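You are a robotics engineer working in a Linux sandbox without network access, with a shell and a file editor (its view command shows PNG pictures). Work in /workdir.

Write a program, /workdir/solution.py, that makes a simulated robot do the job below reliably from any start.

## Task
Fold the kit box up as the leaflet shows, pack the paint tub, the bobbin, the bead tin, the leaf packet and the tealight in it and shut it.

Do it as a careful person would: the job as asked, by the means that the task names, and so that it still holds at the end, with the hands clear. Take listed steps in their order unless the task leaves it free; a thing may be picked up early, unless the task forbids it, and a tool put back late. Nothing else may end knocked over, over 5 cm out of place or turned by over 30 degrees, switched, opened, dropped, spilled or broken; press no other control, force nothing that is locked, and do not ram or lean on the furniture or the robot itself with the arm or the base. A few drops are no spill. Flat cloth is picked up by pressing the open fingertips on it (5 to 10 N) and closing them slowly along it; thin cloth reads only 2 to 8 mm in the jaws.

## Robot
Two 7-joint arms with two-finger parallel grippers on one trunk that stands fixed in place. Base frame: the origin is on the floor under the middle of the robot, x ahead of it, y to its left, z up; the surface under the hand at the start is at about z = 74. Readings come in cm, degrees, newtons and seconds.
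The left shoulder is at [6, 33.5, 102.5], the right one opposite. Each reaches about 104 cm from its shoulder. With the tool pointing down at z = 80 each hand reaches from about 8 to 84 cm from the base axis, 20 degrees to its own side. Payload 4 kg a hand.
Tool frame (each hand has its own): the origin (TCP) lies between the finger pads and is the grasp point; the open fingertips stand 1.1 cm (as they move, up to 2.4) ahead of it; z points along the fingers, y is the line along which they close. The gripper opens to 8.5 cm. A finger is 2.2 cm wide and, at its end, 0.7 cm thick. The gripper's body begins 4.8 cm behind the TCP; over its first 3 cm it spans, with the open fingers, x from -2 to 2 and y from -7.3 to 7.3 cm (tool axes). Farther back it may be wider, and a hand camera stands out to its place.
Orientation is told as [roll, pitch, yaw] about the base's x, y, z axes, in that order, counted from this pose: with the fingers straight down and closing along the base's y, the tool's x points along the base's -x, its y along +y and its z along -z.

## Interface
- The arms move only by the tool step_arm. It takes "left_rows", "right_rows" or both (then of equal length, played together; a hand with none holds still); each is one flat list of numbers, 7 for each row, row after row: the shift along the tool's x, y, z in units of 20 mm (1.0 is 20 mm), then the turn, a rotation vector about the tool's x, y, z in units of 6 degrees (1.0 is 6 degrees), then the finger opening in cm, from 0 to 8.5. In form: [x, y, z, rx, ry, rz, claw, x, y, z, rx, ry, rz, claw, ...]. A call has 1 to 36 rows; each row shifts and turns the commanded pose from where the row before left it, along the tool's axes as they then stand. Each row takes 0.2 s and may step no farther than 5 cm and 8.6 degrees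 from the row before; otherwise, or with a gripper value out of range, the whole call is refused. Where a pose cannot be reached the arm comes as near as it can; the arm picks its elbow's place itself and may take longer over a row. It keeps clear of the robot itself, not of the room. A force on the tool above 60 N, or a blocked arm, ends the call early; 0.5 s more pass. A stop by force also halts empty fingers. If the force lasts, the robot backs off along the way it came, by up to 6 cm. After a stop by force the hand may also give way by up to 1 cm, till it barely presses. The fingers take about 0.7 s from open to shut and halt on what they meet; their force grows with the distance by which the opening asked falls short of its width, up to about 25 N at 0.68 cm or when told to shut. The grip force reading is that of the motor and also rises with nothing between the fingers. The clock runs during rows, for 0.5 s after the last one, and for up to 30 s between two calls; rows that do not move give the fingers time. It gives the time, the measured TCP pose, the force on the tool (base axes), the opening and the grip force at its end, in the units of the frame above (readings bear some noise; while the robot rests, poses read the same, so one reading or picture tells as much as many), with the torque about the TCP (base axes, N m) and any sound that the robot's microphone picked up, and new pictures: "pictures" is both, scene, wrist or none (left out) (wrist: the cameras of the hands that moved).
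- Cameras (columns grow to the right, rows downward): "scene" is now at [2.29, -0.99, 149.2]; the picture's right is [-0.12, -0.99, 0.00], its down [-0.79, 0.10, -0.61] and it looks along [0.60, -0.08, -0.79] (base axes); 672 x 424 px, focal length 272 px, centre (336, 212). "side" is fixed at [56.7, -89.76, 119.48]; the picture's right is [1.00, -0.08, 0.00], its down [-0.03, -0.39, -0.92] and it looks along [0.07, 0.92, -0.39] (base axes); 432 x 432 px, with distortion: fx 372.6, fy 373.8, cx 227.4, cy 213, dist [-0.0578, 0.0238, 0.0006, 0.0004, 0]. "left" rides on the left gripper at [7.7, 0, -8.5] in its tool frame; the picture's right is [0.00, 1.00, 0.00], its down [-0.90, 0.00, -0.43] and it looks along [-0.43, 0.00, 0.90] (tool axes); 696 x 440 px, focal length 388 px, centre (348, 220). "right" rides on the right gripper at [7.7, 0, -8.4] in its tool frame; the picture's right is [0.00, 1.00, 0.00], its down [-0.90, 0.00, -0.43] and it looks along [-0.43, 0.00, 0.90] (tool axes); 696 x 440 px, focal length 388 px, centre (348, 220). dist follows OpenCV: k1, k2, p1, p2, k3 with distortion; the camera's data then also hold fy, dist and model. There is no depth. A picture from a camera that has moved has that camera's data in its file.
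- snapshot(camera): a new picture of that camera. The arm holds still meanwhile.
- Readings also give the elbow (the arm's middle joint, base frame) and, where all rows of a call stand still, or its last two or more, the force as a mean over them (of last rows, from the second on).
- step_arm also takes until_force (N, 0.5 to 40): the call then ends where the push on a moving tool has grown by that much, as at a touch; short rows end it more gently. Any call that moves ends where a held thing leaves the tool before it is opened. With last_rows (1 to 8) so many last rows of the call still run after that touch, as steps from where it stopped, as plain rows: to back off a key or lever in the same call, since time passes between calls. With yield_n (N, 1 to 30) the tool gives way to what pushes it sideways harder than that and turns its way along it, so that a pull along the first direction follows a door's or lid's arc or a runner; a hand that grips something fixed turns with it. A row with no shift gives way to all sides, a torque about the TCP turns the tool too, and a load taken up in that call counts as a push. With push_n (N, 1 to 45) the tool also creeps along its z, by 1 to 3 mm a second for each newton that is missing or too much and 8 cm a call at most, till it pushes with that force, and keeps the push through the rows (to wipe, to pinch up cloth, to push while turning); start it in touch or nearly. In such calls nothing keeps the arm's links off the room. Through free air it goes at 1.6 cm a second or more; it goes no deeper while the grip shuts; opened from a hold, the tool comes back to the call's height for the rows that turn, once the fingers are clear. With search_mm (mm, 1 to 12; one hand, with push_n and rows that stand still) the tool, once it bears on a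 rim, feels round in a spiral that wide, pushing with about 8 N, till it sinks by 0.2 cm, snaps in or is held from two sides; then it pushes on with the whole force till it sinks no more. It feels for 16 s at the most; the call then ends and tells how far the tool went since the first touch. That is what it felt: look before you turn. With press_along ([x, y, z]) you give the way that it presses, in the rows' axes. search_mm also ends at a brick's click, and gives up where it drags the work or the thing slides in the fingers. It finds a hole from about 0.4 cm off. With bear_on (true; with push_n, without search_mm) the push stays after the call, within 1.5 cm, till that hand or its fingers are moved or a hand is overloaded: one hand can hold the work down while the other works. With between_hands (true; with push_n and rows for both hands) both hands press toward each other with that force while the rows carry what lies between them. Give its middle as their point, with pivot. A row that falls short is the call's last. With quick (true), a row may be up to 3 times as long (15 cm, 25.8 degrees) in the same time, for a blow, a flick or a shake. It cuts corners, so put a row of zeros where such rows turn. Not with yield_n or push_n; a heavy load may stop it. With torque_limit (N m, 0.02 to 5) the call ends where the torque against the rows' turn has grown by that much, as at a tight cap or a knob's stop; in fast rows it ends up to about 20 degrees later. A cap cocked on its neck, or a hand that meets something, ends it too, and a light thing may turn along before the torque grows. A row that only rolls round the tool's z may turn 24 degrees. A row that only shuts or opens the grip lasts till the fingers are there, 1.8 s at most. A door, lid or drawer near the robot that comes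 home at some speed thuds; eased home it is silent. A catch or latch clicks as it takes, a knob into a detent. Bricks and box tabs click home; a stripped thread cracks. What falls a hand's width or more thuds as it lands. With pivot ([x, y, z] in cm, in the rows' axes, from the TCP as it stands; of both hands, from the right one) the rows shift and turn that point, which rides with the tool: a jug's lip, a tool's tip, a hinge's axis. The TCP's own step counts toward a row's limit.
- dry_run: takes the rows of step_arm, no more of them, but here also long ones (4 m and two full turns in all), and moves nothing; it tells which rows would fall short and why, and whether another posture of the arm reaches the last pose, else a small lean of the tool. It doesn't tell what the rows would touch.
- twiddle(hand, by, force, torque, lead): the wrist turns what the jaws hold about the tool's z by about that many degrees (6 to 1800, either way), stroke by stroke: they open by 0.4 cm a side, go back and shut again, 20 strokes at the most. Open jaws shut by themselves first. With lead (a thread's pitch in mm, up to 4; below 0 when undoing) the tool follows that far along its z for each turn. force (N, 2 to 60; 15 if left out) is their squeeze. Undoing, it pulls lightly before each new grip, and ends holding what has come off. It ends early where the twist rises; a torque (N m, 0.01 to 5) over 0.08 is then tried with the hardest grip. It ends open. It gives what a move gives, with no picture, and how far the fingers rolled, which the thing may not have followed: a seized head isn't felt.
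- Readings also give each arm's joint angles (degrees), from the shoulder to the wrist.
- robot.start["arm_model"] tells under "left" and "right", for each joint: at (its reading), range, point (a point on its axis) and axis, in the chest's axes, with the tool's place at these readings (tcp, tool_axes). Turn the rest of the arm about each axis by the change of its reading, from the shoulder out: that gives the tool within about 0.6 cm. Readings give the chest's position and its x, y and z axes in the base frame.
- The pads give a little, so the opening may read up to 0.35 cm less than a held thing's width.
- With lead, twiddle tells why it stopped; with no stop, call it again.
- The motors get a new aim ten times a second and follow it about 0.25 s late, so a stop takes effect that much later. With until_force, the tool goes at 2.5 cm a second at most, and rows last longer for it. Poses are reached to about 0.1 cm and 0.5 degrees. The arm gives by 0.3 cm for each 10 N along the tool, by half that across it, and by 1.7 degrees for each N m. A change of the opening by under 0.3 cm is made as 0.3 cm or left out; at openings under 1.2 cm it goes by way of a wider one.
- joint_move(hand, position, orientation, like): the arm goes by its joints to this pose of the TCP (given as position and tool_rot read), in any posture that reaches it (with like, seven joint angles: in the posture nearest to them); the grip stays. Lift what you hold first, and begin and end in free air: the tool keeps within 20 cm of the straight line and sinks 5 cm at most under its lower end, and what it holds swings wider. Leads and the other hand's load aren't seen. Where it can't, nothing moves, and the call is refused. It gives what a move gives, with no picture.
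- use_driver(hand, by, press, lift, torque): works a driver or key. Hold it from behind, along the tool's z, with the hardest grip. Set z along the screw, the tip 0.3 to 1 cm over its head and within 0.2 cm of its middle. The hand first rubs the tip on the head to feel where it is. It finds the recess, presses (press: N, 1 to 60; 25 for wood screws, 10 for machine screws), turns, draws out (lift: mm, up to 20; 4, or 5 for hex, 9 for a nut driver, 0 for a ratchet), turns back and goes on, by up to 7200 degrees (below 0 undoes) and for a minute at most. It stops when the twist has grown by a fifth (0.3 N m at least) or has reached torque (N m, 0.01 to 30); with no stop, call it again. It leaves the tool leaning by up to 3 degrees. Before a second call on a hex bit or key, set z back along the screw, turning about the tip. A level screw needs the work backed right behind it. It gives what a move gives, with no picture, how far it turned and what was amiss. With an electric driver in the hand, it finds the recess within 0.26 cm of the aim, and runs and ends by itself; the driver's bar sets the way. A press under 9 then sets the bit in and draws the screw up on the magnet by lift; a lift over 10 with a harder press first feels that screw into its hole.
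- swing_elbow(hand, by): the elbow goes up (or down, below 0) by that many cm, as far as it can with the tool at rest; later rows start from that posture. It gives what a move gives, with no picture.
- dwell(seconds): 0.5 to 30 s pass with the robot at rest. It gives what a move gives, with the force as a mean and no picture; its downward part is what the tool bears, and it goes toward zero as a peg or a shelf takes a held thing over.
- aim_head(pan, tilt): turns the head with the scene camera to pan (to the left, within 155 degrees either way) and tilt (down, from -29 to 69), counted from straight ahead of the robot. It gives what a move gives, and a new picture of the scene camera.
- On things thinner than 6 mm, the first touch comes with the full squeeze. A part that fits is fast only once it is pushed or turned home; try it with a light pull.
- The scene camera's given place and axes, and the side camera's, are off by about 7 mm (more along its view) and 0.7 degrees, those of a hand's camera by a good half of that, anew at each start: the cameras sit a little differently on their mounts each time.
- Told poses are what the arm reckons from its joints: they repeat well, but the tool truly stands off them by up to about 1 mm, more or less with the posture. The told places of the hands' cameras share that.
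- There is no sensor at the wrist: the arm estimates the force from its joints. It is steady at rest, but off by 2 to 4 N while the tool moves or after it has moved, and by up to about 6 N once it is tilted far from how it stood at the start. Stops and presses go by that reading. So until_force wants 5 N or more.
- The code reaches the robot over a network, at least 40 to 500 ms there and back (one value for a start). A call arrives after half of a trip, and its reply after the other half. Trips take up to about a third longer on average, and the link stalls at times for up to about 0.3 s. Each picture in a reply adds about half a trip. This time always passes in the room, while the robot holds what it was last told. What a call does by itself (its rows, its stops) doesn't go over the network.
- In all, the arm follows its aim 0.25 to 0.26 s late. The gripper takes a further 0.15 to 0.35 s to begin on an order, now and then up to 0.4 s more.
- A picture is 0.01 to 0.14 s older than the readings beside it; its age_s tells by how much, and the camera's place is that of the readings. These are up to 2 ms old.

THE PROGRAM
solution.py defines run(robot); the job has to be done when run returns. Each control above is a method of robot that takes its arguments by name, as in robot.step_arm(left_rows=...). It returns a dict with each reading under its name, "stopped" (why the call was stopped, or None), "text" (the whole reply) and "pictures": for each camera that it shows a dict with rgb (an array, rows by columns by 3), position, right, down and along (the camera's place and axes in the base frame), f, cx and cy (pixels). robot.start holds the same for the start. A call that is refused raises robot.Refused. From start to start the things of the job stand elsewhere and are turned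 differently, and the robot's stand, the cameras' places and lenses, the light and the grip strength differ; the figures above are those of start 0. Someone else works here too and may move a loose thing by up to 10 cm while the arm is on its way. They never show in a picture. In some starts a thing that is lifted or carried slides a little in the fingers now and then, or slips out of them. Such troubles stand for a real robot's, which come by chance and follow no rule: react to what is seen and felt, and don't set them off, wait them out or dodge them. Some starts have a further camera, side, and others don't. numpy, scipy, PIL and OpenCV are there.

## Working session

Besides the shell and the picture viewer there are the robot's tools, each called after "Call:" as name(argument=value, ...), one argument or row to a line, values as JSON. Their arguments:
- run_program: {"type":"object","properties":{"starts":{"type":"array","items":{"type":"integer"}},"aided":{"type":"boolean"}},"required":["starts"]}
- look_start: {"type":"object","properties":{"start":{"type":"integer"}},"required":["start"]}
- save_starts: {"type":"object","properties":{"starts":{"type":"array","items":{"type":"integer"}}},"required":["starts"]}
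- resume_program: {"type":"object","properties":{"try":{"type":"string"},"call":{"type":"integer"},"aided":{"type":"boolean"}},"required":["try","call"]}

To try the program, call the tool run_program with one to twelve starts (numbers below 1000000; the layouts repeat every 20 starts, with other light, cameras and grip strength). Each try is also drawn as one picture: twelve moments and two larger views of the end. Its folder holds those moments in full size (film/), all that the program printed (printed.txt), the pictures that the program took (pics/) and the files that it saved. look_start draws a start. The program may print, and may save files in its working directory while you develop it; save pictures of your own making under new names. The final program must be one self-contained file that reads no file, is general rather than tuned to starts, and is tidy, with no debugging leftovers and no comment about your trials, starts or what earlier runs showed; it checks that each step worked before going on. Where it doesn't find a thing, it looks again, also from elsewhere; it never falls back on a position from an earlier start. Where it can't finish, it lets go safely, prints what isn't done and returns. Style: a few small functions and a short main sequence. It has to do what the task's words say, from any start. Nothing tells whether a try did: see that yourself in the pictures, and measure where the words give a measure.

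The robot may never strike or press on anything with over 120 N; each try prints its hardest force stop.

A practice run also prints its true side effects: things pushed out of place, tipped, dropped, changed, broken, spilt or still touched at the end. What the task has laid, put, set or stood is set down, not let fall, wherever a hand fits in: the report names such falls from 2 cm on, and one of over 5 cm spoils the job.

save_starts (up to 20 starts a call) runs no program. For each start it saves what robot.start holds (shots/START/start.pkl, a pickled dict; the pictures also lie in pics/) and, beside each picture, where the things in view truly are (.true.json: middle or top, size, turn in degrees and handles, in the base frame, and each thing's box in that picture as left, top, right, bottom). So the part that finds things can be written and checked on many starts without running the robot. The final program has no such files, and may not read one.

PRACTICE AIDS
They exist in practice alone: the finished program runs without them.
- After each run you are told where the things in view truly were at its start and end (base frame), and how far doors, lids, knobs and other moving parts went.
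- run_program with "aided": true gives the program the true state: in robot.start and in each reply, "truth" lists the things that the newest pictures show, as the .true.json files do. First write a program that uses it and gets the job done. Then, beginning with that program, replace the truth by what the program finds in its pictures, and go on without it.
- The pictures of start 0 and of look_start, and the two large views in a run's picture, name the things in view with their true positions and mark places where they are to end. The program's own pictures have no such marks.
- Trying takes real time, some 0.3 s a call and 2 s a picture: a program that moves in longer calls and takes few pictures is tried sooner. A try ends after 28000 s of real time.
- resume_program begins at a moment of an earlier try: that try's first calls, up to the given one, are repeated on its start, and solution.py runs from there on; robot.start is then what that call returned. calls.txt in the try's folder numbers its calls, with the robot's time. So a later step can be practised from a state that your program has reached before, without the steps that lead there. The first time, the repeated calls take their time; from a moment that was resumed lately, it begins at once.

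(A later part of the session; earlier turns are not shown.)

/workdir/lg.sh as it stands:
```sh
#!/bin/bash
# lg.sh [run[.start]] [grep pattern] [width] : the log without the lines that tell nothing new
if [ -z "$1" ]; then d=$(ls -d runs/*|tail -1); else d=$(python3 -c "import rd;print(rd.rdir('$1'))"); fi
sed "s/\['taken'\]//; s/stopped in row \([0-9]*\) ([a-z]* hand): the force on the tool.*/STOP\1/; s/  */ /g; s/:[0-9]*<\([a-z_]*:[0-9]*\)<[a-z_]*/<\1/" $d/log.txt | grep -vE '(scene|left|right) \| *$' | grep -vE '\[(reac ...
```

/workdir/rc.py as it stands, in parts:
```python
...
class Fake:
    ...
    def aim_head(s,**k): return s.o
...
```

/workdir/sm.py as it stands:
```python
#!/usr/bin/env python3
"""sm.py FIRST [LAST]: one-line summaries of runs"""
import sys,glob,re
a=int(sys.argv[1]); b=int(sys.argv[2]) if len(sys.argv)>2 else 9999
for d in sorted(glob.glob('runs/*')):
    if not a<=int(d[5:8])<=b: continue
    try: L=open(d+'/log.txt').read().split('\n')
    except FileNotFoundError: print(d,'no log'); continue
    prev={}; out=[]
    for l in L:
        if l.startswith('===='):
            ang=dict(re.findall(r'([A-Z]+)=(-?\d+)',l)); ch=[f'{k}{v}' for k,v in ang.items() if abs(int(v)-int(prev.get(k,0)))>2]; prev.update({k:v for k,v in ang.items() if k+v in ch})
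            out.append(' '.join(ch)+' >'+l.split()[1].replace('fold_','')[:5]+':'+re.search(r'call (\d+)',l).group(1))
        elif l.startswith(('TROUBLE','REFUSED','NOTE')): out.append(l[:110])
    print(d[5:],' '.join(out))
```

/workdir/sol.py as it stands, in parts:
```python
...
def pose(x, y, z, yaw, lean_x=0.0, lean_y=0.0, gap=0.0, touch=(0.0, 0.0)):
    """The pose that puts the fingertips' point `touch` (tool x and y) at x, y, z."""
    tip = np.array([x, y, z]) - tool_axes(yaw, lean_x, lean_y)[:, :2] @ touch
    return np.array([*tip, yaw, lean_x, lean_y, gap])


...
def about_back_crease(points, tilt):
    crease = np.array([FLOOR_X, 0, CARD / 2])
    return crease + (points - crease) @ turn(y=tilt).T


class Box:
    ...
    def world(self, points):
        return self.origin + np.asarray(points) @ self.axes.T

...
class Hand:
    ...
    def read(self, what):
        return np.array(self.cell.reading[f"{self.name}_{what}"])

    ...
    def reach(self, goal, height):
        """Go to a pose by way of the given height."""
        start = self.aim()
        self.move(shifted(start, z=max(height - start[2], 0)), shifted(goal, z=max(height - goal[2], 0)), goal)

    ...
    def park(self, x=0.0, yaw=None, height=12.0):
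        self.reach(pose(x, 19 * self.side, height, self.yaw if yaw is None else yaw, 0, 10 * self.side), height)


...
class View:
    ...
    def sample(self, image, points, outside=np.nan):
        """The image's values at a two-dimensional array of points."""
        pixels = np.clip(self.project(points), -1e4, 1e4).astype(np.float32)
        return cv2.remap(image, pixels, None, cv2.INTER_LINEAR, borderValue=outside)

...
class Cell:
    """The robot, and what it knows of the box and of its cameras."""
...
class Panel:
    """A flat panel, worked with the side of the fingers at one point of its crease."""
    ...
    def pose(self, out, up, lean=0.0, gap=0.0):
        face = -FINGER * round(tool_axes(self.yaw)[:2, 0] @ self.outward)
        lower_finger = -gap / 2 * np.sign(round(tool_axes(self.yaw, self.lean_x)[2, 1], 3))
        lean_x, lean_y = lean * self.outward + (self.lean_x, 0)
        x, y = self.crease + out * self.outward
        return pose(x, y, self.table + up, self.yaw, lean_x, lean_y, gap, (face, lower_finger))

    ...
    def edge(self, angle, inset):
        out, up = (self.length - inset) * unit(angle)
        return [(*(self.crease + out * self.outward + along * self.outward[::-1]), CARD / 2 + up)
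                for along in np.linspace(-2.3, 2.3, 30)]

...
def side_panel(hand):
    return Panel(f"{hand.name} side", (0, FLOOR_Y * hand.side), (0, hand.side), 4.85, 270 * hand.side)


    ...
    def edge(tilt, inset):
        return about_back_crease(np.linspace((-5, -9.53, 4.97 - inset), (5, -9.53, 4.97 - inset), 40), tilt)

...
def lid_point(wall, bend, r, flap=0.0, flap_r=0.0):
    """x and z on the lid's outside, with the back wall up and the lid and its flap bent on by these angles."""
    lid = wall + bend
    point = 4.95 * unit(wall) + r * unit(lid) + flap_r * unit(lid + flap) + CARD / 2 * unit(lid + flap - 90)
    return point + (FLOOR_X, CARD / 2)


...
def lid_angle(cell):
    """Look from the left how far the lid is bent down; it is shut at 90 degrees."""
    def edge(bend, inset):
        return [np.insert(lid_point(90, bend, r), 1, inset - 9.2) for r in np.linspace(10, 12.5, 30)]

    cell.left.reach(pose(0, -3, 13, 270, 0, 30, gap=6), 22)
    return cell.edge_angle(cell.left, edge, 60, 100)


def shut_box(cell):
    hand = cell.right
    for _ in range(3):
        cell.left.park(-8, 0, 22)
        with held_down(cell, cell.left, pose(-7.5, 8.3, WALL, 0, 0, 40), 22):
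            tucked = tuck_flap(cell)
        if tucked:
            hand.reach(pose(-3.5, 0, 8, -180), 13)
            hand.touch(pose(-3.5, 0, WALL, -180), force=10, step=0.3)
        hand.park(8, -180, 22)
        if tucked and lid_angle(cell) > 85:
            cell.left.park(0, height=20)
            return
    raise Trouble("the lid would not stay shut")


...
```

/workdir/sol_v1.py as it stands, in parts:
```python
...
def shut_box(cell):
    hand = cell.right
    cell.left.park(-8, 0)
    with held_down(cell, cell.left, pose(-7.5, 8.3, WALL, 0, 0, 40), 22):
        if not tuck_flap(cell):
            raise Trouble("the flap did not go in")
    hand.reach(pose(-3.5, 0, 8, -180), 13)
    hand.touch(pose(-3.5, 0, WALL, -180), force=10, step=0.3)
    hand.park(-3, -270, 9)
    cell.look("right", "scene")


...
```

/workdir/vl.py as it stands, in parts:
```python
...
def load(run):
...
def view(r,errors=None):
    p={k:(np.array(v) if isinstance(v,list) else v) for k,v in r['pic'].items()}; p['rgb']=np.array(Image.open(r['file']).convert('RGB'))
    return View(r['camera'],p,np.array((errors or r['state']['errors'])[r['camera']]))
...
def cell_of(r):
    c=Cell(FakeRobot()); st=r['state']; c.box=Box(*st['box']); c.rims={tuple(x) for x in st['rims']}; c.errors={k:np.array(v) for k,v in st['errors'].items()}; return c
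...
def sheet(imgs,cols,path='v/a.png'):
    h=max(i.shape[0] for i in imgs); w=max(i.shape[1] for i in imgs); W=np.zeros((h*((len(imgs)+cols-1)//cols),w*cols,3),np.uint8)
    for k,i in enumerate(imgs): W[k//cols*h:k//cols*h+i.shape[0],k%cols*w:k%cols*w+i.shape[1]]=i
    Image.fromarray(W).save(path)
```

Call:
run_program(
  starts=[1,5],
  aided=true,
)

```text
start 1: the program crashed; ended at 106 s after 47 calls; force stops 0; side effects: kit box is still touched; picture: runs/070_start1/film.png
truly, at the start (base frame, cm): kit box middle [52.5, -13.0, 74.1], turned -90.0 degrees; paint tub middle [61.0, 21.0, 76.4], turned -90.0 degrees; kit box inside top [52.7, -13.0, 74.3], turned -90.0 degrees; bobbin middle [61.0, 11.0, 76.1], turned -90.0 degrees; bead tin middle [53.5, 16.0, 76.0], turned -90.0 degrees; leaf packet middle [46.0, 21.0, 75.9], turned -90.0 degrees; tealight middle [46.0, 10.5, 76.4], turned -90.0 degrees; goods work board middle [53.5, 16.0, 74.4], turned -90.0 degrees; kit box front wall middle [42.9, -13.0, 74.1], turned to -0.0 degrees (shut 90.0, open 0.0); kit box wall top middle [40.1, -13.0, 74.1], turned to -0.0 degrees (shut 90.0, open 0.0); kit box inner wall middle [37.4, -13.0, 74.1], turned to -0.0 degrees (shut 90.0, open 0.0); kit box left front ear middle [42.8, -0.9, 74.1], turned to -0.0 degrees (shut 90.0, open 0.0); kit box right front ear middle [42.8, -25.1, 74.1], turned to -0.0 degrees (shut 90.0, open 0.0); kit box left side middle [52.5, -0.9, 74.1], turned to 0.0 degrees (shut 90.0, open 0.0); kit box right side middle [52.5, -25.1, 74.1], turned to 0.0 degrees (shut 90.0, open 0.0); kit box back wall middle [62.2, -13.0, 74.1], turned to -0.0 degrees (shut 90.0, open 0.0)
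truly, at the end (base frame, cm): kit box middle [52.6, -13.0, 74.1], turned -90.0 degrees; paint tub middle [61.0, 21.0, 76.4], turned -90.0 degrees; kit box inside top [52.8, -13.0, 74.3], turned -90.0 degrees; bobbin middle [61.0, 11.0, 76.1], turned -90.0 degrees; bead tin middle [53.5, 16.0, 76.0], turned -90.0 degrees; leaf packet middle [46.0, 21.0, 75.9], turned -90.0 degrees; tealight middle [46.0, 10.5, 76.4], turned -90.0 degrees; kit box left side middle [52.6, -0.9, 74.2], turned to 0.0 degrees (shut 90.0, open 0.0); kit box right side middle [52.6, -22.8, 76.6], turned to 86.5 degrees (shut 90.0, open 0.0); kit box front wall middle [43.0, -13.0, 74.2], turned to 0.0 degrees (shut 90.0, open 0.0); kit box back wall middle [62.3, -13.0, 74.1], turned to 0.0 degrees (shut 90.0, open 0.0); kit box left front ear middle [42.9, -0.9, 74.2], turned to 0.0 degrees (shut 90.0, open 0.0); kit box left back ear middle [62.2, -1.0, 74.2], turned to 0.0 degrees (shut 90.0, open 0.0); kit box right front ear middle [43.2, -24.1, 76.5], turned to -25.7 degrees (shut 90.0, open 0.0); kit box right back ear middle [61.9, -24.0, 76.5], turned to -25.7 degrees (shut 90.0, open 0.0); kit box wall top middle [40.2, -13.0, 74.2], turned to -0.0 degrees (shut 90.0, open 0.0)
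truly, parts that move: kit box front wall turns from 90 (shut) to 0 (open) degrees: -0 at the start, -0 to -0 on the way, 0 at the end; kit box wall top turns from 90 (shut) to 0 (open) degrees: -0 at the start, -0 to -0 on the way, -0 at the end; kit box inner wall turns from 90 (shut) to 0 (open) degrees: -0 at the start, -0 to -0 on the way, -0 at the end; kit box left front ear turns from 90 (shut) to 0 (open) degrees: -0 at the start, -0 to -0 on the way, 0 at the end; kit box right front ear turns from 90 (shut) to 0 (open) degrees: -0 at the start, -54.8 to -0 on the way, -25.7 at the end; kit box left side turns from 90 (shut) to 0 (open) degrees: 0 at the start, 0 to 0 on the way, 0 at the end; kit box right side turns from 90 (shut) to 0 (open) degrees: 0 at the start, 0 to 153.4 on the way, 86.5 at the end; kit box back wall turns from 90 (shut) to 0 (open) degrees: -0 at the start, -0 to -0 on the way, 0 at the end
Traceback (most recent call last):
  File "solution.py", line 1081, in run
    step(cell)
    ~~~~^^^^^^
  File "solution.py", line 518, in fold_sides
    fold(hand, side_panel(hand), 151, 78)
    ~~~~^^^^^^^^^^^^^^^^^^^^^^^^^^^^^^^^^
  File "solution.py", line 501, in fold
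    angle = panel.angle(hand)
  File "solution.py", line 458, in angle
    x, y = self.crease + self.outward * (1, 1) + (1.5, -1) * abs(self.outward[0])
                                                 ~~~~~~~~~~^~~~~~~~~~~~~~~~~~~~~~
TypeError: can't multiply sequence by non-int of type 'numpy.float64'

start 5: the program crashed; ended at 99 s after 47 calls; force stops 0; side effects: kit box is still touched; picture: runs/070_start5/film.png
truly, at the start (base frame, cm): kit box middle [57.5, -13.0, 74.1], turned -90.0 degrees; paint tub middle [69.4, 21.3, 76.4], turned -91.0 degrees; kit box inside top [57.7, -13.0, 74.3], turned -90.0 degrees; bobbin middle [69.2, 11.3, 76.1], turned -91.0 degrees; bead tin middle [61.8, 16.4, 76.0], turned -91.0 degrees; leaf packet middle [54.4, 21.6, 75.9], turned -91.0 degrees; tealight middle [54.2, 11.1, 76.4], turned -91.0 degrees; goods work board middle [61.8, 16.4, 74.4], turned -91.0 degrees; kit box front wall middle [47.9, -13.0, 74.1], turned to -0.0 degrees (shut 90.0, open 0.0); kit box wall top middle [45.1, -13.0, 74.1], turned to -0.0 degrees (shut 90.0, open 0.0); kit box right front ear middle [47.8, -25.1, 74.1], turned to -0.0 degrees (shut 90.0, open 0.0); kit box right side middle [57.5, -25.1, 74.1], turned to 0.0 degrees (shut 90.0, open 0.0); kit box inner wall middle [42.4, -13.0, 74.1], turned to -0.0 degrees (shut 90.0, open 0.0); kit box back wall middle [67.2, -13.0, 74.1], turned to -0.0 degrees (shut 90.0, open 0.0); kit box left front ear middle [47.8, -0.9, 74.1], turned to -0.0 degrees (shut 90.0, open 0.0); kit box left side middle [57.5, -0.9, 74.1], turned to 0.0 degrees (shut 90.0, open 0.0)
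truly, at the end (base frame, cm): kit box middle [57.7, -13.0, 74.1], turned -90.0 degrees; paint tub middle [69.4, 21.3, 76.4], turned -91.0 degrees; kit box inside top [57.8, -13.0, 74.3], turned -90.0 degrees; bobbin middle [69.2, 11.3, 76.1], turned -91.0 degrees; bead tin middle [61.8, 16.4, 76.0], turned -91.0 degrees; leaf packet middle [54.4, 21.6, 75.9], turned -91.0 degrees; tealight middle [54.2, 11.1, 76.4], turned -91.0 degrees; kit box left side middle [57.7, -0.9, 74.2], turned to 0.0 degrees (shut 90.0, open 0.0); kit box right side middle [57.6, -22.8, 76.6], turned to 86.3 degrees (shut 90.0, open 0.0); kit box front wall middle [48.0, -13.0, 74.2], turned to 0.0 degrees (shut 90.0, open 0.0); kit box back wall middle [67.3, -13.0, 74.1], turned to 0.0 degrees (shut 90.0, open 0.0); kit box left front ear middle [47.9, -0.9, 74.2], turned to -0.0 degrees (shut 90.0, open 0.0); kit box left back ear middle [67.3, -1.0, 74.2], turned to 0.0 degrees (shut 90.0, open 0.0); kit box right back ear middle [67.0, -23.9, 76.5], turned to -22.9 degrees (shut 90.0, open 0.0); kit box right front ear middle [48.1, -24.0, 76.5], turned to -22.9 degrees (shut 90.0, open 0.0); kit box wall top middle [45.2, -13.0, 74.2], turned to -0.0 degrees (shut 90.0, open 0.0)
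truly, parts that move: kit box front wall turns from 90 (shut) to 0 (open) degrees: -0 at the start, -0 to -0 on the way, 0 at the end; kit box wall top turns from 90 (shut) to 0 (open) degrees: -0 at the start, -0 to -0 on the way, -0 at the end; kit box right front ear turns from 90 (shut) to 0 (open) degrees: -0 at the start, -49.8 to -0 on the way, -22.9 at the end; kit box right side turns from 90 (shut) to 0 (open) degrees: 0 at the start, 0 to 152.2 on the way, 86.3 at the end; kit box inner wall turns from 90 (shut) to 0 (open) degrees: -0 at the start, -0 to -0 on the way, -0 at the end; kit box back wall turns from 90 (shut) to 0 (open) degrees: -0 at the start, -0 to -0 on the way, 0 at the end; kit box left front ear turns from 90 (shut) to 0 (open) degrees: -0 at the start, -0 to -0 on the way, -0 at the end; kit box left side turns from 90 (shut) to 0 (open) degrees: 0 at the start, 0 to 0 on the way, 0 at the end
Traceback (most recent call last):
  File "solution.py", line 1081, in run
    step(cell)
    ~~~~^^^^^^
  File "solution.py", line 518, in fold_sides
    fold(hand, side_panel(hand), 151, 78)
    ~~~~^^^^^^^^^^^^^^^^^^^^^^^^^^^^^^^^^
  File "solution.py", line 501, in fold
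    angle = panel.angle(hand)
  File "solution.py", line 458, in angle
    x, y = self.crease + self.outward * (1, 1) + (1.5, -1) * abs(self.outward[0])
                                                 ~~~~~~~~~~^~~~~~~~~~~~~~~~~~~~~~
TypeError: can't multiply sequence by non-int of type 'numpy.float64'
```

```bash
cd /workdir; cat rc.py; ./lg.sh 70.1 | head -30; pip list 2>/dev/null | grep -iE "flake|lint|ruff|style"
```

```text
"""offline reach check: wrist distance from the shoulder for all commanded rows"""
import sys,json,pickle,inspect,numpy as np, sol
from sol import *
class Fake:
    class Refused(Exception): pass
    def __init__(s): s.start=pickle.load(open('shots/9/start.pkl','rb')); s.o=dict(s.start); s.bad={}; s.rows=0
    def step_arm(s,**k):
        o=s.o=dict(s.o,stopped=None,text='heard: click, click')
        for n,side in (('left',1),('right',-1)):
            if n+'_rows' not in k: continue
            p=np.array(o[n+'_position']); R=Rotation.from_euler('xyz',o[n+'_tool_rot'],degrees=True).as_matrix()@DOWN
            fr=[f for f in inspect.stack(0) if f.filename.endswith('sol.py') and f.function not in('call','move','reach','touch','park','<listcomp>')]; key=n[0]+' '+'<'.join(f'{f.function}:{f.lineno}' for f in fr[:2])
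            for r in np.reshape(k[n+'_rows'],(-1,7)):
                assert np.linalg.norm(r[:3])*2<5 and np.linalg.norm(r[3:6])*6<8.6 and 0<=r[6]<=8.5,(key,r)
                p=p+R@r[:3]*2; R=R@turn(*(r[3:6]*6)); d=np.linalg.norm(p-31*R[:,2]-[6,33.5*side,102.5]); s.rows+=1
                if not 25.5<d<72.5 and abs(d-49)>abs(s.bad.get(key,49)-49): s.bad[key]=d
            o[n+'_position']=p; o[n+'_tool_rot']=Rotation.from_matrix(R@DOWN).as_euler('xyz',degrees=True); o[n+'_grip_width']=s.width if r[6]<s.width else r[6]
        return o
    def aim_head(s,**k): return s.o
    width=1.0
def check(bx,by,board,yaw=0):
    r=Fake(); cell=Cell(r); B=Box(bx,by,yaw,74)
    Cell.look=lambda s,*c:[]; Cell.track=lambda s,*a,**k:0; Cell.fit=lambda s,*a,**k:99
    sol.find_blank=lambda c:setattr(c,'box',B)
    def force(s):
        fr=[f.function for f in inspect.stack(0)]
        if fr[1]=='pry': return np.array([*inspect.currentframe().f_back.f_locals['panel'].outward*9,0])
        return np.array([0,0,30. if 'tuck_flap' not in fr else 0])
    Hand.force=force
    def touch(s,goal,force=5,step=.2):
        f=inspect.currentframe().f_back; fn=f.f_code.co_name
        if fn=='pry':
            p=f.f_locals['panel']; goal=p.pose(p.length,0) if force==7 else p.pose(p.length+.7,0)
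        if fn=='survey': goal=pose(*goal[:2],CARD,*goal[3:6])
        s.move(goal); return fn in('pry','survey')
    Hand.touch=touch
    for name,val in PATCH.items(): setattr(sol,name,val)
    rel={'paint tub':(7.5,5),'bobbin':(7.5,-5),'bead tin':(0,0),'leaf packet':(-7.5,5),'tealight':(-7.5,-5.5)}; n={}
    def spot(c,g,v):
        n[g.name]=n.get(g.name,0)+1; r.width=g.size[0]
        if n[g.name]==1: return None
        return Spot(*c.box.local([*(np.array(board)+rel[g.name]),74])[:2],.9,90) if n[g.name]<=3 else Spot(*g.place[:2],.25,0)
    sol.spot_good=spot
    for st in STEPS:
        try: st(cell)
        except Trouble as e: print('   TROUBLE',st.__name__,e)
    print((bx,by),r.rows,{k:round(float(v),1) for k,v in r.bad.items()})
PATCH={}
if __name__=='__main__':
    seen=set()
    for i in range(20):
        T={}
        for cam in('scene','left'): T.update({t['name']:t for t in json.load(open(f'shots/{i}/pics/000_{cam}.true.json'))['things']})
        c=tuple(T['kit box']['centre'][:2])
        if c not in seen: seen.add(c); print(i,end=' '); check(*c,T['bead tin']['centre'][:2])
==== survey (after call 0) 
#1 16s [survey:386] joint_move | box(52.50,-13.00) y0.0 
#2 18s [grip:190<survey:389] L(44.98,37.99,23.60) F(1,-0,2) | 
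#3 21s [survey:386] joint_move | 
#4 23s [grip:190<survey:389] R(44.98,-37.97,23.59) F(0,2,0) | 
#5 24s [find_blank:371<survey:390] aim_head | 
#7 26s [survey:391] aim_head | box(-0.55,-0.69) y0.3 
#10 34s [touch:187<survey:394] R(0.20,-2.07,0.23) e(0.2,-0.1,2.2) F(0,0,2) | STOP13
==== fold_sides (after call 28) 
#29 0s [track<locate:347] scene | box(0.08,0.00) y0.1 
#32 74s [reach<held_down:413] L(0.04,4.92,1.22) F(1,0,1) | box(0.06,0.01) y0.1 
#33 76s [press<held_down:414] L(0.03,5.01,0.64) e(0.2,-0.2,-0.4) F(-6,4,28) | box(0.16,0.01) y0.1 
#37 79s [reach<pry:468] R(-0.08,-16.25,0.80) F(-1,1,1) g2.0 o(-6,4,28) | box(0.11,0.06) y0.2 
#38 81s [touch<pry:469] R(-0.06,-16.25,0.01) e(-0.0,0.0,0.6) F(-0,1,1) g2.0 o(-6,4,27) | box(0.11,-0.04) y0.2 STOP6
#39 84s [touch<pry:472] R(-0.02,-15.70,0.00) e(-0.0,-1.1,-0.0) F(0,-1,0) g2.0 o(-6,4,27) | STOP8
#40 88s [pry<fold:492] R(-0.01,-14.34,3.39) e(0.0,-0.9,0.4) F(-2,-13,7) g2.0 o(-6,4,27) | RS=44 box(0.11,0.06) y0.2 
#41 89s [pry<fold:492] R(0.01,-16.11,3.17) F(1,1,0) g2.0 o(-6,4,28) | RS=18 
#42 91s [fold:495<fold_sides:518] R(0.04,-16.20,0.24) F(0,1,0) o(-6,4,28) | 
#43 98s [fold:496<fold_sides:518] R(0.16,-7.58,2.50) e(0.1,-0.3,0.6) F(-1,-4,10) o(-5,3,27) | RS=141 RFE=-12 RBE=-12 
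#44 100s [fold:498<fold_sides:518] R(0.16,-7.24,2.06) e(0.3,-0.3,0.8) F(-1,-5,14) o(-5,3,27) | RS=148 RFE=-33 RBE=-32 
#45 102s [fold:498<fold_sides:518] R(0.16,-7.09,1.82) e(0.4,-0.1,0.7) F(2,-2,11) o(-5,3,27) | RS=153 RFE=-50 RBE=-50 
#46 103s [fold:498<fold_sides:518] R(0.07,-7.14,1.74) e(0.5,0.0,0.5) F(3,1,8) o(-5,3,27) | RFE=-55 RBE=-55 
#47 106s [fold:500<fold_sides:518] R(0.06,-13.34,7.94) F(0,1,-1) o(-5,3,26) | RS=86 RFE=-26 RBE=-26 
runs/070_start1 47 106.2 s step_arm 11:27:45
```

```bash
cd /workdir; python3 - <<'EOF'
s=open('sol.py').read()
s=s.replace("x, y = self.crease + self.outward * (1, 1) + (1.5, -1) * abs(self.outward[0])","x, y = self.crease + self.outward * (2.5, 1)")
s=s.replace("side_panel(hand), 151, 78)","side_panel(hand), 149, 78)")
open('sol.py','w').write(s)
s=open('rc.py').read()
s=s.replace("Cell.track=lambda s,*a,**k:0;","Cell.track=lambda s,*a,**k:True; Cell.edge_angle=lambda s,h,e,lo,hi:(np.array([e(lo,0),e(hi,.8)])[:,:,2],40 if hi==90 else 88)[1];")
s=s.replace("    def aim_head(s,**k): return s.o\n","""    def aim_head(s,**k): return s.o
    def joint_move(s,hand,position,orientation,like): s.o=dict(s.o,text='',**{hand+'_position':np.array(position,float),hand+'_tool_rot':orientation}); return s.o
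""")
s=s.replace("goal=p.pose(p.length,0) if force==7 else p.pose(p.length+.7,0)","goal=p.pose(p.length,0,gap=2) if force==7 else p.pose(p.length+.7,0,gap=2)")
open('rc.py','w').write(s)
EOF
time python3 rc.py
```

```text
0 (57.5, -23.0) 2601 {'l fold_ear_pair:555<fold_ears:568': 72.6, 'l shut_box:927': 74.6}
1 (52.5, -13.0) 2588 {}
2 (47.5, -18.0) 2579 {'l shut_box:927': 74.4}
3 (52.5, -8.0) 2590 {}
5 (57.5, -13.0) 2607 {}
6 (47.5, -28.0) 2587 {'l angle:459<fold:501': 72.6, 'l fold_lid_edges:746': 72.6, 'l shut_box:927': 74.6}
8 (52.5, -23.0) 2588 {'l shut_box:927': 74.6}
9 (52.5, -18.0) 2588 {'l shut_box:927': 74.4}
10 (52.5, -28.0) 2596 {'l angle:459<fold:501': 72.6, 'l fold_lid_edges:746': 72.6, 'l shut_box:927': 74.6}
12 (42.5, -8.0) 2575 {}
14 (42.5, -13.0) 2575 {}
19 (47.5, -23.0) 2579 {'l shut_box:927': 74.6}
real	0m6.170s
user	0m6.155s
sys	0m0.108s
```

```bash
cd /workdir; python3 - <<'EOF'
s=open('sol.py').read()
s=s.replace("cell.left.reach(pose(0, -3, 13, 270, 0, 30, gap=6), 22)","cell.left.reach(pose(-4, 12, 16, 270, 0, 30, gap=6), 12)")
s=s.replace("cell.left.park(-8, 0, 22)","cell.left.park(-8, 0)")
s=s.replace("""        hand.park(8, -180, 22)
        if tucked and lid_angle(cell) > 85:
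            cell.left.park(0, height=20)
            return""","""        hand.park(8, -180, 16)
        if tucked and lid_angle(cell) > 85:
            return""")
open('sol.py','w').write(s)
EOF
python3 rc.py; ./mkd.py
```

```text
0 (57.5, -23.0) 2577 {'l fold_ear_pair:555<fold_ears:568': 72.6}
1 (52.5, -13.0) 2564 {}
2 (47.5, -18.0) 2555 {}
3 (52.5, -8.0) 2566 {}
5 (57.5, -13.0) 2583 {}
6 (47.5, -28.0) 2563 {'l angle:459<fold:501': 72.6, 'l fold_lid_edges:746': 72.6}
8 (52.5, -23.0) 2564 {}
9 (52.5, -18.0) 2564 {}
10 (52.5, -28.0) 2572 {'l angle:459<fold:501': 72.6, 'l fold_lid_edges:746': 72.6}
12 (42.5, -8.0) 2551 {}
14 (42.5, -13.0) 2551 {}
19 (47.5, -23.0) 2555 {}
```

Call:
run_program(
  starts=[1,5,12,10],
  aided=true,
)

```text
start 1: the program crashed; ended at 606 s after 271 calls; force stops 0; side effects: none; picture: runs/071_start1/film.png
truly, at the start (base frame, cm): kit box middle [52.5, -13.0, 74.1], turned -90.0 degrees; paint tub middle [61.0, 21.0, 76.4], turned -90.0 degrees; kit box inside top [52.7, -13.0, 74.3], turned -90.0 degrees; bobbin middle [61.0, 11.0, 76.1], turned -90.0 degrees; bead tin middle [53.5, 16.0, 76.0], turned -90.0 degrees; leaf packet middle [46.0, 21.0, 75.9], turned -90.0 degrees; tealight middle [46.0, 10.5, 76.4], turned -90.0 degrees; goods work board middle [53.5, 16.0, 74.4], turned -90.0 degrees; kit box front wall middle [42.9, -13.0, 74.1], turned to -0.0 degrees (shut 90.0, open 0.0); kit box wall top middle [40.1, -13.0, 74.1], turned to -0.0 degrees (shut 90.0, open 0.0); kit box inner wall middle [37.4, -13.0, 74.1], turned to -0.0 degrees (shut 90.0, open 0.0); kit box left front ear middle [42.8, -0.9, 74.1], turned to -0.0 degrees (shut 90.0, open 0.0); kit box right front ear middle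 [42.8, -25.1, 74.1], turned to -0.0 degrees (shut 90.0, open 0.0); kit box left side middle [52.5, -0.9, 74.1], turned to 0.0 degrees (shut 90.0, open 0.0); kit box right side middle [52.5, -25.1, 74.1], turned to 0.0 degrees (shut 90.0, open 0.0); kit box back wall middle [62.2, -13.0, 74.1], turned to -0.0 degrees (shut 90.0, open 0.0)
truly, at the end (base frame, cm): kit box middle [43.0, -13.2, 78.7], turned -90.0 degrees; paint tub middle [61.0, 21.0, 76.4], turned -90.0 degrees; kit box inside top [43.2, -13.2, 78.7], turned -90.0 degrees; bobbin middle [61.0, 11.0, 76.1], turned -90.0 degrees; bead tin middle [53.5, 16.0, 76.0], turned -90.0 degrees; leaf packet middle [46.0, 21.0, 75.9], turned -90.0 degrees; tealight middle [46.0, 10.5, 76.4], turned -90.0 degrees; kit box right front ear middle [39.3, -20.0, 85.0], turned to 89.6 degrees (shut 90.0, open 0.0); kit box wall top middle [40.8, -13.2, 86.9], turned to 82.0 degrees (shut 90.0, open 0.0); kit box right side middle [44.5, -22.9, 80.6], turned to 88.9 degrees (shut 90.0, open 0.0); kit box left lid wing middle [60.3, -3.9, 76.0], turned to 87.8 degrees (shut 90.0, open 0.0); kit box front wall middle [39.0, -13.2, 85.2], turned to 89.5 degrees (shut 90.0, open 0.0); kit box inner wall middle [39.6, -13.2, 84.8], turned to 97.1 degrees (shut 90.0, open 0.0); goods work board middle [53.5, 16.0, 74.4], turned -90.0 degrees; kit box left side middle [44.5, -3.5, 80.6], turned to 88.9 degrees (shut 90.0, open 0.0); kit box left back ear middle [49.9, -6.3, 76.2], turned to 87.7 degrees (shut 90.0, open 0.0)
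truly, parts that move: kit box front wall turns from 90 (shut) to 0 (open) degrees: -0 at the start, -0 to 90.8 on the way, 89.5 at the end; kit box wall top turns from 90 (shut) to 0 (open) degrees: -0 at the start, -0 to 98.2 on the way, 82 at the end; kit box inner wall turns from 90 (shut) to 0 (open) degrees: -0 at the start, -0 to 108 on the way, 97.1 at the end; kit box left front ear turns from 90 (shut) to 0 (open) degrees: -0 at the start, -31 to 163.2 on the way, 89.6 at the end; kit box right front ear turns from 90 (shut) to 0 (open) degrees: -0 at the start, -37.4 to 162.1 on the way, 89.6 at the end; kit box left side turns from 90 (shut) to 0 (open) degrees: 0 at the start, 0 to 147.6 on the way, 88.9 at the end; kit box right side turns from 90 (shut) to 0 (open) degrees: 0 at the start, 0 to 149.2 on the way, 88.9 at the end; kit box back wall turns from 90 (shut) to 0 (open) degrees: -0 at the start, -0.2 to 90.8 on the way, 39.3 at the end
Traceback (most recent call last):
  File "solution.py", line 1080, in run
    step(cell)
    ~~~~^^^^^^
  File "solution.py", line 755, in set_tray_down
    hand, tilt = cell.left, tray_tilt(cell)
                            ~~~~~~~~~^^^^^^
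  File "solution.py", line 700, in tray_tilt
    return cell.edge_angle(cell.right, edge, 0, 90)
           ~~~~~~~~~~~~~~~^^^^^^^^^^^^^^^^^^^^^^^^^
  File "solution.py", line 1093, in wrap
    out = inner(self, *a, **k)
  File "solution.py", line 364, in edge_angle
    self.track()
    ~~~~~~~~~~^^
  File "solution.py", line 335, in track
    if self.fit(views, (1.0, 0.4)) < 20:
       ~~~~~~~~^^^^^^^^^^^^^^^^^^^
  File "solution.py", line 325, in fit
    found = [view.find_rims(self.box, points, normals, span) for view in views]
             ~~~~~~~~~~~~~~^^^^^^^^^^^^^^^^^^^^^^^^^^^^^^^^^
  File "solution.py", line 264, in find_rims
    teal = self.sample(self.teal, box.world(points[:, None] + steps[:, None] * normals[:, None]))
                                                              ~~~~~~~~~~~~~~~^~~~~~~~~~~~~~~~~~
ValueError: operands could not be broadcast together with shapes (65,1) (0,1)

start 5: the program ran to its end; ended at 881 s after 403 calls; force stops 0; side effects: none; picture: runs/071_start5/film.png
truly, at the start (base frame, cm): kit box middle [57.5, -13.0, 74.1], turned -90.0 degrees; paint tub middle [69.4, 21.3, 76.4], turned -91.0 degrees; kit box inside top [57.7, -13.0, 74.3], turned -90.0 degrees; bobbin middle [69.2, 11.3, 76.1], turned -91.0 degrees; bead tin middle [61.8, 16.4, 76.0], turned -91.0 degrees; leaf packet middle [54.4, 21.6, 75.9], turned -91.0 degrees; tealight middle [54.2, 11.1, 76.4], turned -91.0 degrees; goods work board middle [61.8, 16.4, 74.4], turned -91.0 degrees; kit box front wall middle [47.9, -13.0, 74.1], turned to -0.0 degrees (shut 90.0, open 0.0); kit box wall top middle [45.1, -13.0, 74.1], turned to -0.0 degrees (shut 90.0, open 0.0); kit box right front ear middle [47.8, -25.1, 74.1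], turned to -0.0 degrees (shut 90.0, open 0.0); kit box right side middle [57.5, -25.1, 74.1], turned to 0.0 degrees (shut 90.0, open 0.0); kit box inner wall middle [42.4, -13.0, 74.1], turned to -0.0 degrees (shut 90.0, open 0.0); kit box back wall middle [67.2, -13.0, 74.1], turned to -0.0 degrees (shut 90.0, open 0.0); kit box left front ear middle [47.8, -0.9, 74.1], turned to -0.0 degrees (shut 90.0, open 0.0); kit box left side middle [57.5, -0.9, 74.1], turned to 0.0 degrees (shut 90.0, open 0.0)
truly, at the end (base frame, cm): kit box middle [46.0, -13.3, 74.1], turned -87.0 degrees; paint tub middle [44.8, -7.2, 75.8], turned -88.0 degrees; kit box inside top [46.2, -13.3, 74.3], turned -87.0 degrees; bobbin middle [49.8, -15.9, 75.5], turned -89.0 degrees; bead tin middle [49.3, -9.4, 75.4], turned -88.0 degrees; leaf packet middle [44.7, -13.3, 75.3], turned -176.0 degrees; tealight middle [46.1, -19.5, 75.8], turned -89.0 degrees; kit box left lid wing middle [46.0, -4.0, 77.2], turned to 88.3 degrees (shut 90.0, open 0.0); kit box left side middle [45.5, -3.6, 76.6], turned to 89.2 degrees (shut 90.0, open 0.0); kit box left front ear middle [38.8, -6.9, 76.6], turned to 89.6 degrees (shut 90.0, open 0.0); kit box wall top middle [39.2, -13.7, 79.1], turned to 87.6 degrees (shut 90.0, open 0.0); kit box lid middle [46.8, -13.3, 79.0], turned to 92.7 degrees (shut 90.0, open 0.0); kit box left back ear middle [52.5, -6.0, 76.6], turned to 89.5 degrees (shut 90.0, open 0.0); kit box lid flap middle [40.0, -13.6, 77.0], turned to 86.9 degrees (shut 90.0, open 0.0); kit box right lid wing middle [47.0, -22.5, 77.2], turned to 88.5 degrees (shut 90.0, open 0.0); kit box inner wall middle [39.6, -13.6, 76.7], turned to 91.5 degrees (shut 90.0, open 0.0)
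truly, parts that move: kit box front wall turns from 90 (shut) to 0 (open) degrees: -0 at the start, -0 to 90.8 on the way, 89.4 at the end; kit box wall top turns from 90 (shut) to 0 (open) degrees: -0 at the start, -0 to 97.9 on the way, 87.6 at the end; kit box right front ear turns from 90 (shut) to 0 (open) degrees: -0 at the start, -32.2 to 164.1 on the way, 89.6 at the end; kit box right side turns from 90 (shut) to 0 (open) degrees: 0 at the start, 0 to 147.9 on the way, 89.2 at the end; kit box inner wall turns from 90 (shut) to 0 (open) degrees: -0 at the start, -0 to 108.1 on the way, 91.5 at the end; kit box back wall turns from 90 (shut) to 0 (open) degrees: -0 at the start, -0 to 90.7 on the way, 35.7 at the end; kit box left front ear turns from 90 (shut) to 0 (open) degrees: -0 at the start, -32.1 to 160.1 on the way, 89.6 at the end; kit box left side turns from 90 (shut) to 0 (open) degrees: 0 at the start, 0 to 147.9 on the way, 89.2 at the end

start 12: the program ran to its end; ended at 846 s after 385 calls; force stops 0; side effects: none; picture: runs/071_start12/film.png
truly, at the start (base frame, cm): kit box middle [42.5, -8.0, 74.1], turned -90.0 degrees; paint tub middle [48.7, 26.1, 76.4], turned -91.0 degrees; kit box inside top [42.7, -8.0, 74.3], turned -90.0 degrees; bobbin middle [48.6, 16.1, 76.1], turned -91.0 degrees; bead tin middle [41.2, 21.3, 76.0], turned -91.0 degrees; leaf packet middle [33.7, 26.4, 75.9], turned -91.0 degrees; tealight middle [33.6, 15.9, 76.4], turned -91.0 degrees; kit box back wall middle [52.2, -8.0, 74.1], turned to -0.0 degrees (shut 90.0, open 0.0); kit box right back ear middle [52.1, -20.1, 74.1], turned to 0.0 degrees (shut 90.0, open 0.0); kit box lid middle [61.3, -8.0, 74.1], turned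 to 0.0 degrees (shut 90.0, open 0.0); kit box right lid wing middle [61.6, -19.0, 74.1], turned to 0.0 degrees (shut 90.0, open 0.0); kit box right side middle [42.5, -20.1, 74.1], turned to 0.0 degrees (shut 90.0, open 0.0); kit box left back ear middle [52.1, 4.1, 74.1], turned to 0.0 degrees (shut 90.0, open 0.0); kit box lid flap middle [69.9, -8.0, 74.1], turned to 0.0 degrees (shut 90.0, open 0.0); kit box left lid wing middle [61.6, 3.1, 74.1], turned to 0.0 degrees (shut 90.0, open 0.0); kit box left side middle [42.5, 4.1, 74.1], turned to 0.0 degrees (shut 90.0, open 0.0)
truly, at the end (base frame, cm): kit box middle [46.0, -7.7, 74.1], turned -87.0 degrees; paint tub middle [44.6, -1.4, 75.8], turned -89.0 degrees; kit box inside top [46.2, -7.7, 74.3], turned -87.0 degrees; bobbin middle [49.8, -10.1, 75.5], turned -90.0 degrees; bead tin middle [49.1, -3.7, 75.4], turned -89.0 degrees; leaf packet middle [44.6, -7.7, 75.3], turned -176.0 degrees; tealight middle [46.0, -13.7, 75.8], turned -90.0 degrees; kit box left lid wing middle [45.9, 1.6, 77.2], turned to 88.4 degrees (shut 90.0, open 0.0); kit box left side middle [45.5, 2.0, 76.6], turned to 89.2 degrees (shut 90.0, open 0.0); kit box left front ear middle [38.8, -1.3, 76.6], turned to 89.6 degrees (shut 90.0, open 0.0); kit box wall top middle [39.1, -8.0, 79.1], turned to 86.7 degrees (shut 90.0, open 0.0); kit box lid middle [46.7, -7.6, 79.1], turned to 92.3 degrees (shut 90.0, open 0.0); kit box left back ear middle [52.5, -0.4, 76.6], turned to 89.5 degrees (shut 90.0, open 0.0); kit box lid flap middle [40.0, -8.0, 77.1], turned to 87.3 degrees (shut 90.0, open 0.0); kit box inner wall middle [39.5, -8.0, 76.7], turned to 92.4 degrees (shut 90.0, open 0.0); kit box right lid wing middle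 [46.9, -16.9, 77.2], turned to 88.8 degrees (shut 90.0, open 0.0)
truly, parts that move: kit box back wall turns from 90 (shut) to 0 (open) degrees: -0 at the start, -0 to 90.7 on the way, 35.5 at the end; kit box right back ear turns from 90 (shut) to 0 (open) degrees: 0 at the start, -29.8 to 161.8 on the way, 89.5 at the end; kit box lid turns from 90 (shut) to 0 (open) degrees: 0 at the start, -0.8 to 92.3 on the way, 92.3 at the end; kit box right lid wing turns from 90 (shut) to 0 (open) degrees: 0 at the start, 0 to 156.7 on the way, 88.8 at the end; kit box right side turns from 90 (shut) to 0 (open) degrees: 0 at the start, 0 to 147.4 on the way, 89.2 at the end; kit box left back ear turns from 90 (shut) to 0 (open) degrees: 0 at the start, -35.1 to 163.6 on the way, 89.5 at the end; kit box lid flap turns from 90 (shut) to 0 (open) degrees: 0 at the start, 0 to 109.2 on the way, 87.3 at the end; kit box left lid wing turns from 90 (shut) to 0 (open) degrees: 0 at the start, 0 to 154.6 on the way, 88.4 at the end

start 10: the program ran to its end; ended at 850 s after 399 calls; force stops 0; side effects: none; picture: runs/071_start10/film.png
truly, at the start (base frame, cm): kit box middle [52.5, -28.0, 74.1], turned -90.0 degrees; paint tub middle [61.6, 6.5, 76.4], turned -90.0 degrees; kit box inside top [52.7, -28.0, 74.3], turned -90.0 degrees; bobbin middle [61.7, -3.5, 76.1], turned -90.0 degrees; bead tin middle [54.1, 1.4, 76.0], turned -90.0 degrees; leaf packet middle [46.6, 6.4, 75.9], turned -90.0 degrees; tealight middle [46.7, -4.1, 76.4], turned -90.0 degrees; kit box front wall middle [42.9, -28.0, 74.1], turned to -0.0 degrees (shut 90.0, open 0.0); goods work board middle [54.1, 1.4, 74.4], turned -90.0 degrees; kit box wall top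 middle [40.1, -28.0, 74.1], turned to -0.0 degrees (shut 90.0, open 0.0); kit box inner wall middle [37.4, -28.0, 74.1], turned to -0.0 degrees (shut 90.0, open 0.0); kit box right front ear middle [42.8, -40.1, 74.1], turned to -0.0 degrees (shut 90.0, open 0.0); kit box right side middle [52.5, -40.1, 74.1], turned to 0.0 degrees (shut 90.0, open 0.0); kit box left front ear middle [42.8, -15.9, 74.1], turned to -0.0 degrees (shut 90.0, open 0.0); kit box left side middle [52.5, -15.9, 74.1], turned to 0.0 degrees (shut 90.0, open 0.0); kit box back wall middle [62.2, -28.0, 74.1], turned to -0.0 degrees (shut 90.0, open 0.0)
truly, at the end (base frame, cm): kit box middle [45.8, -28.3, 74.1], turned -88.0 degrees; paint tub middle [44.9, -22.1, 75.8], turned -88.0 degrees; kit box inside top [46.0, -28.3, 74.3], turned -88.0 degrees; bobbin middle [49.5, -30.9, 75.5], turned -88.0 degrees; bead tin middle [49.2, -24.5, 75.4], turned -88.0 degrees; leaf packet middle [44.4, -28.3, 75.3], turned 2.0 degrees; tealight middle [45.7, -34.3, 75.8], turned -88.0 degrees; kit box left lid wing middle [45.9, -19.0, 77.2], turned to 88.3 degrees (shut 90.0, open 0.0); kit box left side middle [45.5, -18.6, 76.6], turned to 89.2 degrees (shut 90.0, open 0.0); kit box left front ear middle [38.7, -21.8, 76.6], turned to 89.6 degrees (shut 90.0, open 0.0); kit box wall top middle [38.9, -28.5, 79.1], turned to 86.7 degrees (shut 90.0, open 0.0); kit box lid middle [46.5, -28.3, 79.1], turned to 92.4 degrees (shut 90.0, open 0.0); kit box left back ear middle [52.4, -21.1, 76.6], turned to 89.5 degrees (shut 90.0, open 0.0); kit box lid flap middle [39.8, -28.5, 77.1], turned to 87.2 degrees (shut 90.0, open 0.0); kit box right lid wing middle [46.5, -37.5, 77.2], turned to 88.8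 degrees (shut 90.0, open 0.0); kit box inner wall middle [39.3, -28.5, 76.7], turned to 92.5 degrees (shut 90.0, open 0.0)
truly, parts that move: kit box front wall turns from 90 (shut) to 0 (open) degrees: -0 at the start, -0 to 90.7 on the way, 89.4 at the end; kit box wall top turns from 90 (shut) to 0 (open) degrees: -0 at the start, -0 to 98.1 on the way, 86.7 at the end; kit box inner wall turns from 90 (shut) to 0 (open) degrees: -0 at the start, -0 to 107.1 on the way, 92.5 at the end; kit box right front ear turns from 90 (shut) to 0 (open) degrees: -0 at the start, -43.1 to 162.3 on the way, 89.6 at the end; kit box right side turns from 90 (shut) to 0 (open) degrees: 0 at the start, 0 to 150.6 on the way, 89.2 at the end; kit box left front ear turns from 90 (shut) to 0 (open) degrees: -0 at the start, -25.1 to 161.2 on the way, 89.6 at the end; kit box left side turns from 90 (shut) to 0 (open) degrees: 0 at the start, 0 to 145.3 on the way, 89.2 at the end; kit box back wall turns from 90 (shut) to 0 (open) degrees: -0 at the start, -0 to 90.9 on the way, 36.5 at the end
```

```bash
cd /workdir; ./sm.py 71; grep -h SEEN runs/071*/log.txt | awk '{printf "%s ", $4}'
```

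```text
071_start1  >surve:0  >sides:28 RS85 RFE-16 RBE-16 LS84 LFE-13 LBE-13 >ears:76 RFE88 RBE89 LFE88 LBE89 >front:122 RS89 LS89 WT82 IW98 FW90 >back:170 BW39 >lid_e:200 FL57 RW90 LW88 >set_t:266
071_start10  >surve:0  >sides:28 RS85 RFE-19 RBE-19 LS83 LFE-9 LBE-9 >ears:76 RFE89 RBE90 LFE88 LBE90 >front:122 RS89 LS89 FW89 WT83 IW95 >back:170 BW40 >lid_e:200 FL56 RW90 LW89 >set_t:266 BW37 >pack_:282  >shut_:372 WT87 IW92 LID92 FL87 >done:399
071_start12  >surve:0  >sides:28 RS84 RFE-12 RBE-12 LS85 LFE-15 LBE-15 >ears:76 RFE89 RBE88 LFE88 LBE90 >front:122 RS89 LS88 FW90 WT81 IW98 >back:170 BW39 >lid_e:200 FL56 RW90 LW89 >set_t:266 BW36 >pack_:282  >shut_:358 WT87 IW92 LID92 FL87 >done:385
071_start5  >surve:0  >sides:28 RS84 RFE-14 RBE-14 LS84 LFE-13 LBE-13 >ears:76 RFE91 RBE89 LFE88 LBE90 >front:126 RS89 LS89 FW90 WT81 IW98 >back:174 BW40 >lid_e:204 FL57 RW90 LW89 >set_t:270 BW36 >pack_:286  >shut_:372 WT88 IW92 LID92 FL87 >done:403
84 83 82 94 88 83 95 87 38 50 88 89 86 87 85 90 89 85 97 88 38 50 91 92 39 90 87 87 85 97 87 85 91 90 38 51 90 92 37 90 86 85 84 98 88 85 93 90 39 54 90 91 34 90 
```

```bash
cd /workdir; cat > x/v3.py <<'EOF'
import sys; sys.path.insert(0,'.')
from vl import *
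def ea(view, box, edge, low, high):
    angles = np.arange(low, high)
    face, cut = (view.sample(view.teal, box.world(np.array([edge(a, inset) for a in angles]))) for inset in (0.8, 0))
    s=np.nan_to_num(face - cut).mean(1)
    return int(angles[s.argmax()]), round(float(s.max()),2)
ims=[]
for run in ('71.1','71.5','71.12','71.10'):
  for r in load(run):
    ch=' '.join(r['chain']); v=None
    if 'track' in ch: continue
    if 'tray_tilt' in ch:
        v=view(r); box=cell_of(r).box; tb=[t for t in r['truth'] if t['name']=='kit box']
        out=[ea(v,box,lambda a,inset: about_back_crease(np.array([(x,-y,4.97-inset) for x in np.linspace(x0,x1,40)]),a),0,90) for y in (9.53,9.75) for x0,x1 in ((-5,5),(-5,-1))]
        print(run,r['call'],out,tb and tb[0]['tilt'])
    if 'lid_angle' in ch:
        v=view(r); box=cell_of(r).box
        print(run,'lid',ea(v,box,lambda bend,inset:[np.insert(lid_point(90, bend, r), 1, inset - 9.2) for r in np.linspace(10, 12.5, 30)],60,100))
    if 'angle:' in ch and 'fold_lid' in ch and abs(r['pic']['position'][1]-cell_of(r).box.y)<9:
        v=view(r); print(run,'flap',ea(v,cell_of(r).box,Panel("f", (25.4, 0), (1, 0), 4.0, 0).edge,0,130))
    if v is not None and run in('71.1','71.5'): ims.append(cv2.resize(v.rgb,(522,330)))
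sheet(ims,3)
EOF
python3 x/v3.py; ./lg.sh 71.5 | sed -n '/pack_goods/,$p' | grep -vE "grip<|carry:.*\| *$" | cut -c1-150 | tail -42
```

```text
71.1 198 [(38, 0.76), (38, 0.93), (39, 0.95), (39, 0.91)] 39
71.1 flap (50, 1.0)
71.1 268 [(35, 0.5), (36, 0.91), (37, 0.76), (38, 0.88)] 39
71.5 202 [(39, 0.91), (39, 0.96), (41, 0.81), (41, 0.87)] 40
71.5 flap (54, 1.0)
71.5 272 [(34, 0.68), (35, 0.8), (36, 0.95), (36, 0.96)] 39
71.5 lid (90, 0.55)
71.5 lid (90, 0.61)
71.12 198 [(38, 0.87), (39, 0.87), (40, 0.88), (40, 0.97)] 39
71.12 flap (51, 1.0)
71.12 268 [(37, 0.82), (37, 0.96), (39, 0.96), (39, 0.95)] 39
71.12 lid (90, 0.73)
71.10 198 [(38, 0.82), (38, 0.94), (40, 0.92), (40, 0.94)] 40
71.10 flap (50, 1.0)
71.10 268 [(39, 0.86), (39, 0.95), (41, 0.91), (41, 0.93)] 39
71.10 lid (90, 0.73)
==== pack_goods (after call 286) RS=89 RFE=90 RBE=88 LS=89 LFE=90 LBE=89 FW=90 WT=82 IW=97 BW=36 FL=57 RW=90 LW=89
#287 665s [reach<park:210] R(8.07,-19.00,15.89) F(1,1,1) | LID=-1 box(-0.56,0.08) y-0.5 
#306 698s [pack_goods:874] L(-1.22,6.16,11.08) F(2,-1,1) g4.26 | 
#321 725s [pack_goods:874] L(3.21,-2.74,11.07) F(1,-0,1) g4.56 | 
#336 750s [pack_goods:874] L(3.07,3.72,10.98) F(0,-2,-0) g5.24 | 
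#355 790s [pack_goods:874] L(-1.92,0.13,11.02) F(-0,-1,1) g4.29 | 
#370 815s [pack_goods:874] L(-0.73,-6.16,11.04) F(0,-1,0) g4.41 | 
==== shut_box (after call 372) RS=89 RFE=90 RBE=88 LS=89 LFE=90 LBE=89 FW=90 WT=82 IW=97 BW=36 LID=-1 FL=57 RW=90 LW=89
#377 824s [reach<held_down:413] L(-7.41,8.26,6.04) F(1,1,1) | box(-0.53,0.09) y-0.4 
#378 826s [press<held_down:414] L(-7.46,8.25,5.52) e(0.2,-0.2,-0.4) F(-2,1,20) | WT=84 IW=95 box(-0.43,0.09) y-0.4 
#382 830s [reach<tuck_flap:900] R(25.27,-14.04,4.85) F(3,-1,1) o(-2,2,22) | WT=85 IW=94 box(-0.54,0.08) y-0.4 
#383 832s [tuck_flap:901<shut_box:929] R(25.36,-0.01,4.73) F(3,-2,-1) o(-2,2,22) | 
#384 840s [tuck_flap:902<shut_box:929] R(4.79,1.16,15.81) e(6.3,-3.3,4.8) F(2,-0,0) o(-2,2,22) | IW=93 LID=15 
#385 844s [tuck_flap:902<shut_box:929] R(-1.46,4.62,11.06) F(2,-0,0) o(-2,2,22) | LBE=90 WT=86 LID=57 
#386 847s [tuck_flap:904<shut_box:929] R(-7.86,4.46,10.17) F(3,-0,1) o(-2,2,22) | LID=64 
#387 850s [tuck_flap:905<shut_box:929] R(-6.47,4.50,7.73) e(-0.5,0.0,-0.1) F(-7,-2,4) o(2,2,22) | IW=92 LID=76 FL=108 box(-0.14,0.17) y0.6 
#388 851s [tuck_flap:906<shut_box:929] R(-6.56,4.51,6.48) e(-0.5,0.0,-0.1) F(-7,-1,3) o(2,2,23) | WT=88 LID=81 FL=104 box(0.26,0.37) y2.6 
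#389 853s [tuck_flap:908<shut_box:929] R(-6.83,4.49,5.50) F(-2,-2,2) o(2,2,23) | LID=84 FL=98 box(0.36,0.37) y2.6 
#390 855s [tuck_flap:910<shut_box:929] R(-7.89,4.54,5.55) F(3,-1,0) o(1,2,23) | FL=92 
#391 857s [reach<tuck_flap:911] R(-8.21,4.51,12.99) e(0.3,0.0,-0.0) F(2,-1,-0) o(1,2,23) | box(0.26,0.37) y2.6 
#394 862s [reach:195<shut_box:931] R(-3.51,-0.05,7.99) F(3,0,-1) o(2,-1,0) | RW=89 
#395 865s [touch:187<shut_box:932] R(-3.58,0.07,5.18) F(1,-1,4) | LID=92 LW=88 FL=87 
#396 868s [reach<park:210] R(7.95,-18.99,15.92) F(2,0,2) | RBE=90 
#403 0s [edge_angle<wrap:1093] left | box(-0.54,0.12) y-0.6 
SEEN edge_angle lid_angle.<locals>.edge 90
==== done (after call 403) RS=89 RFE=90 RBE=90 LS=89 LFE=90 LBE=90 FW=90 WT=88 IW=92 BW=36 LID=92 FL=87 RW=89 LW=88
runs/071_start5 403 880.9 s snapshot 11:49:27
```

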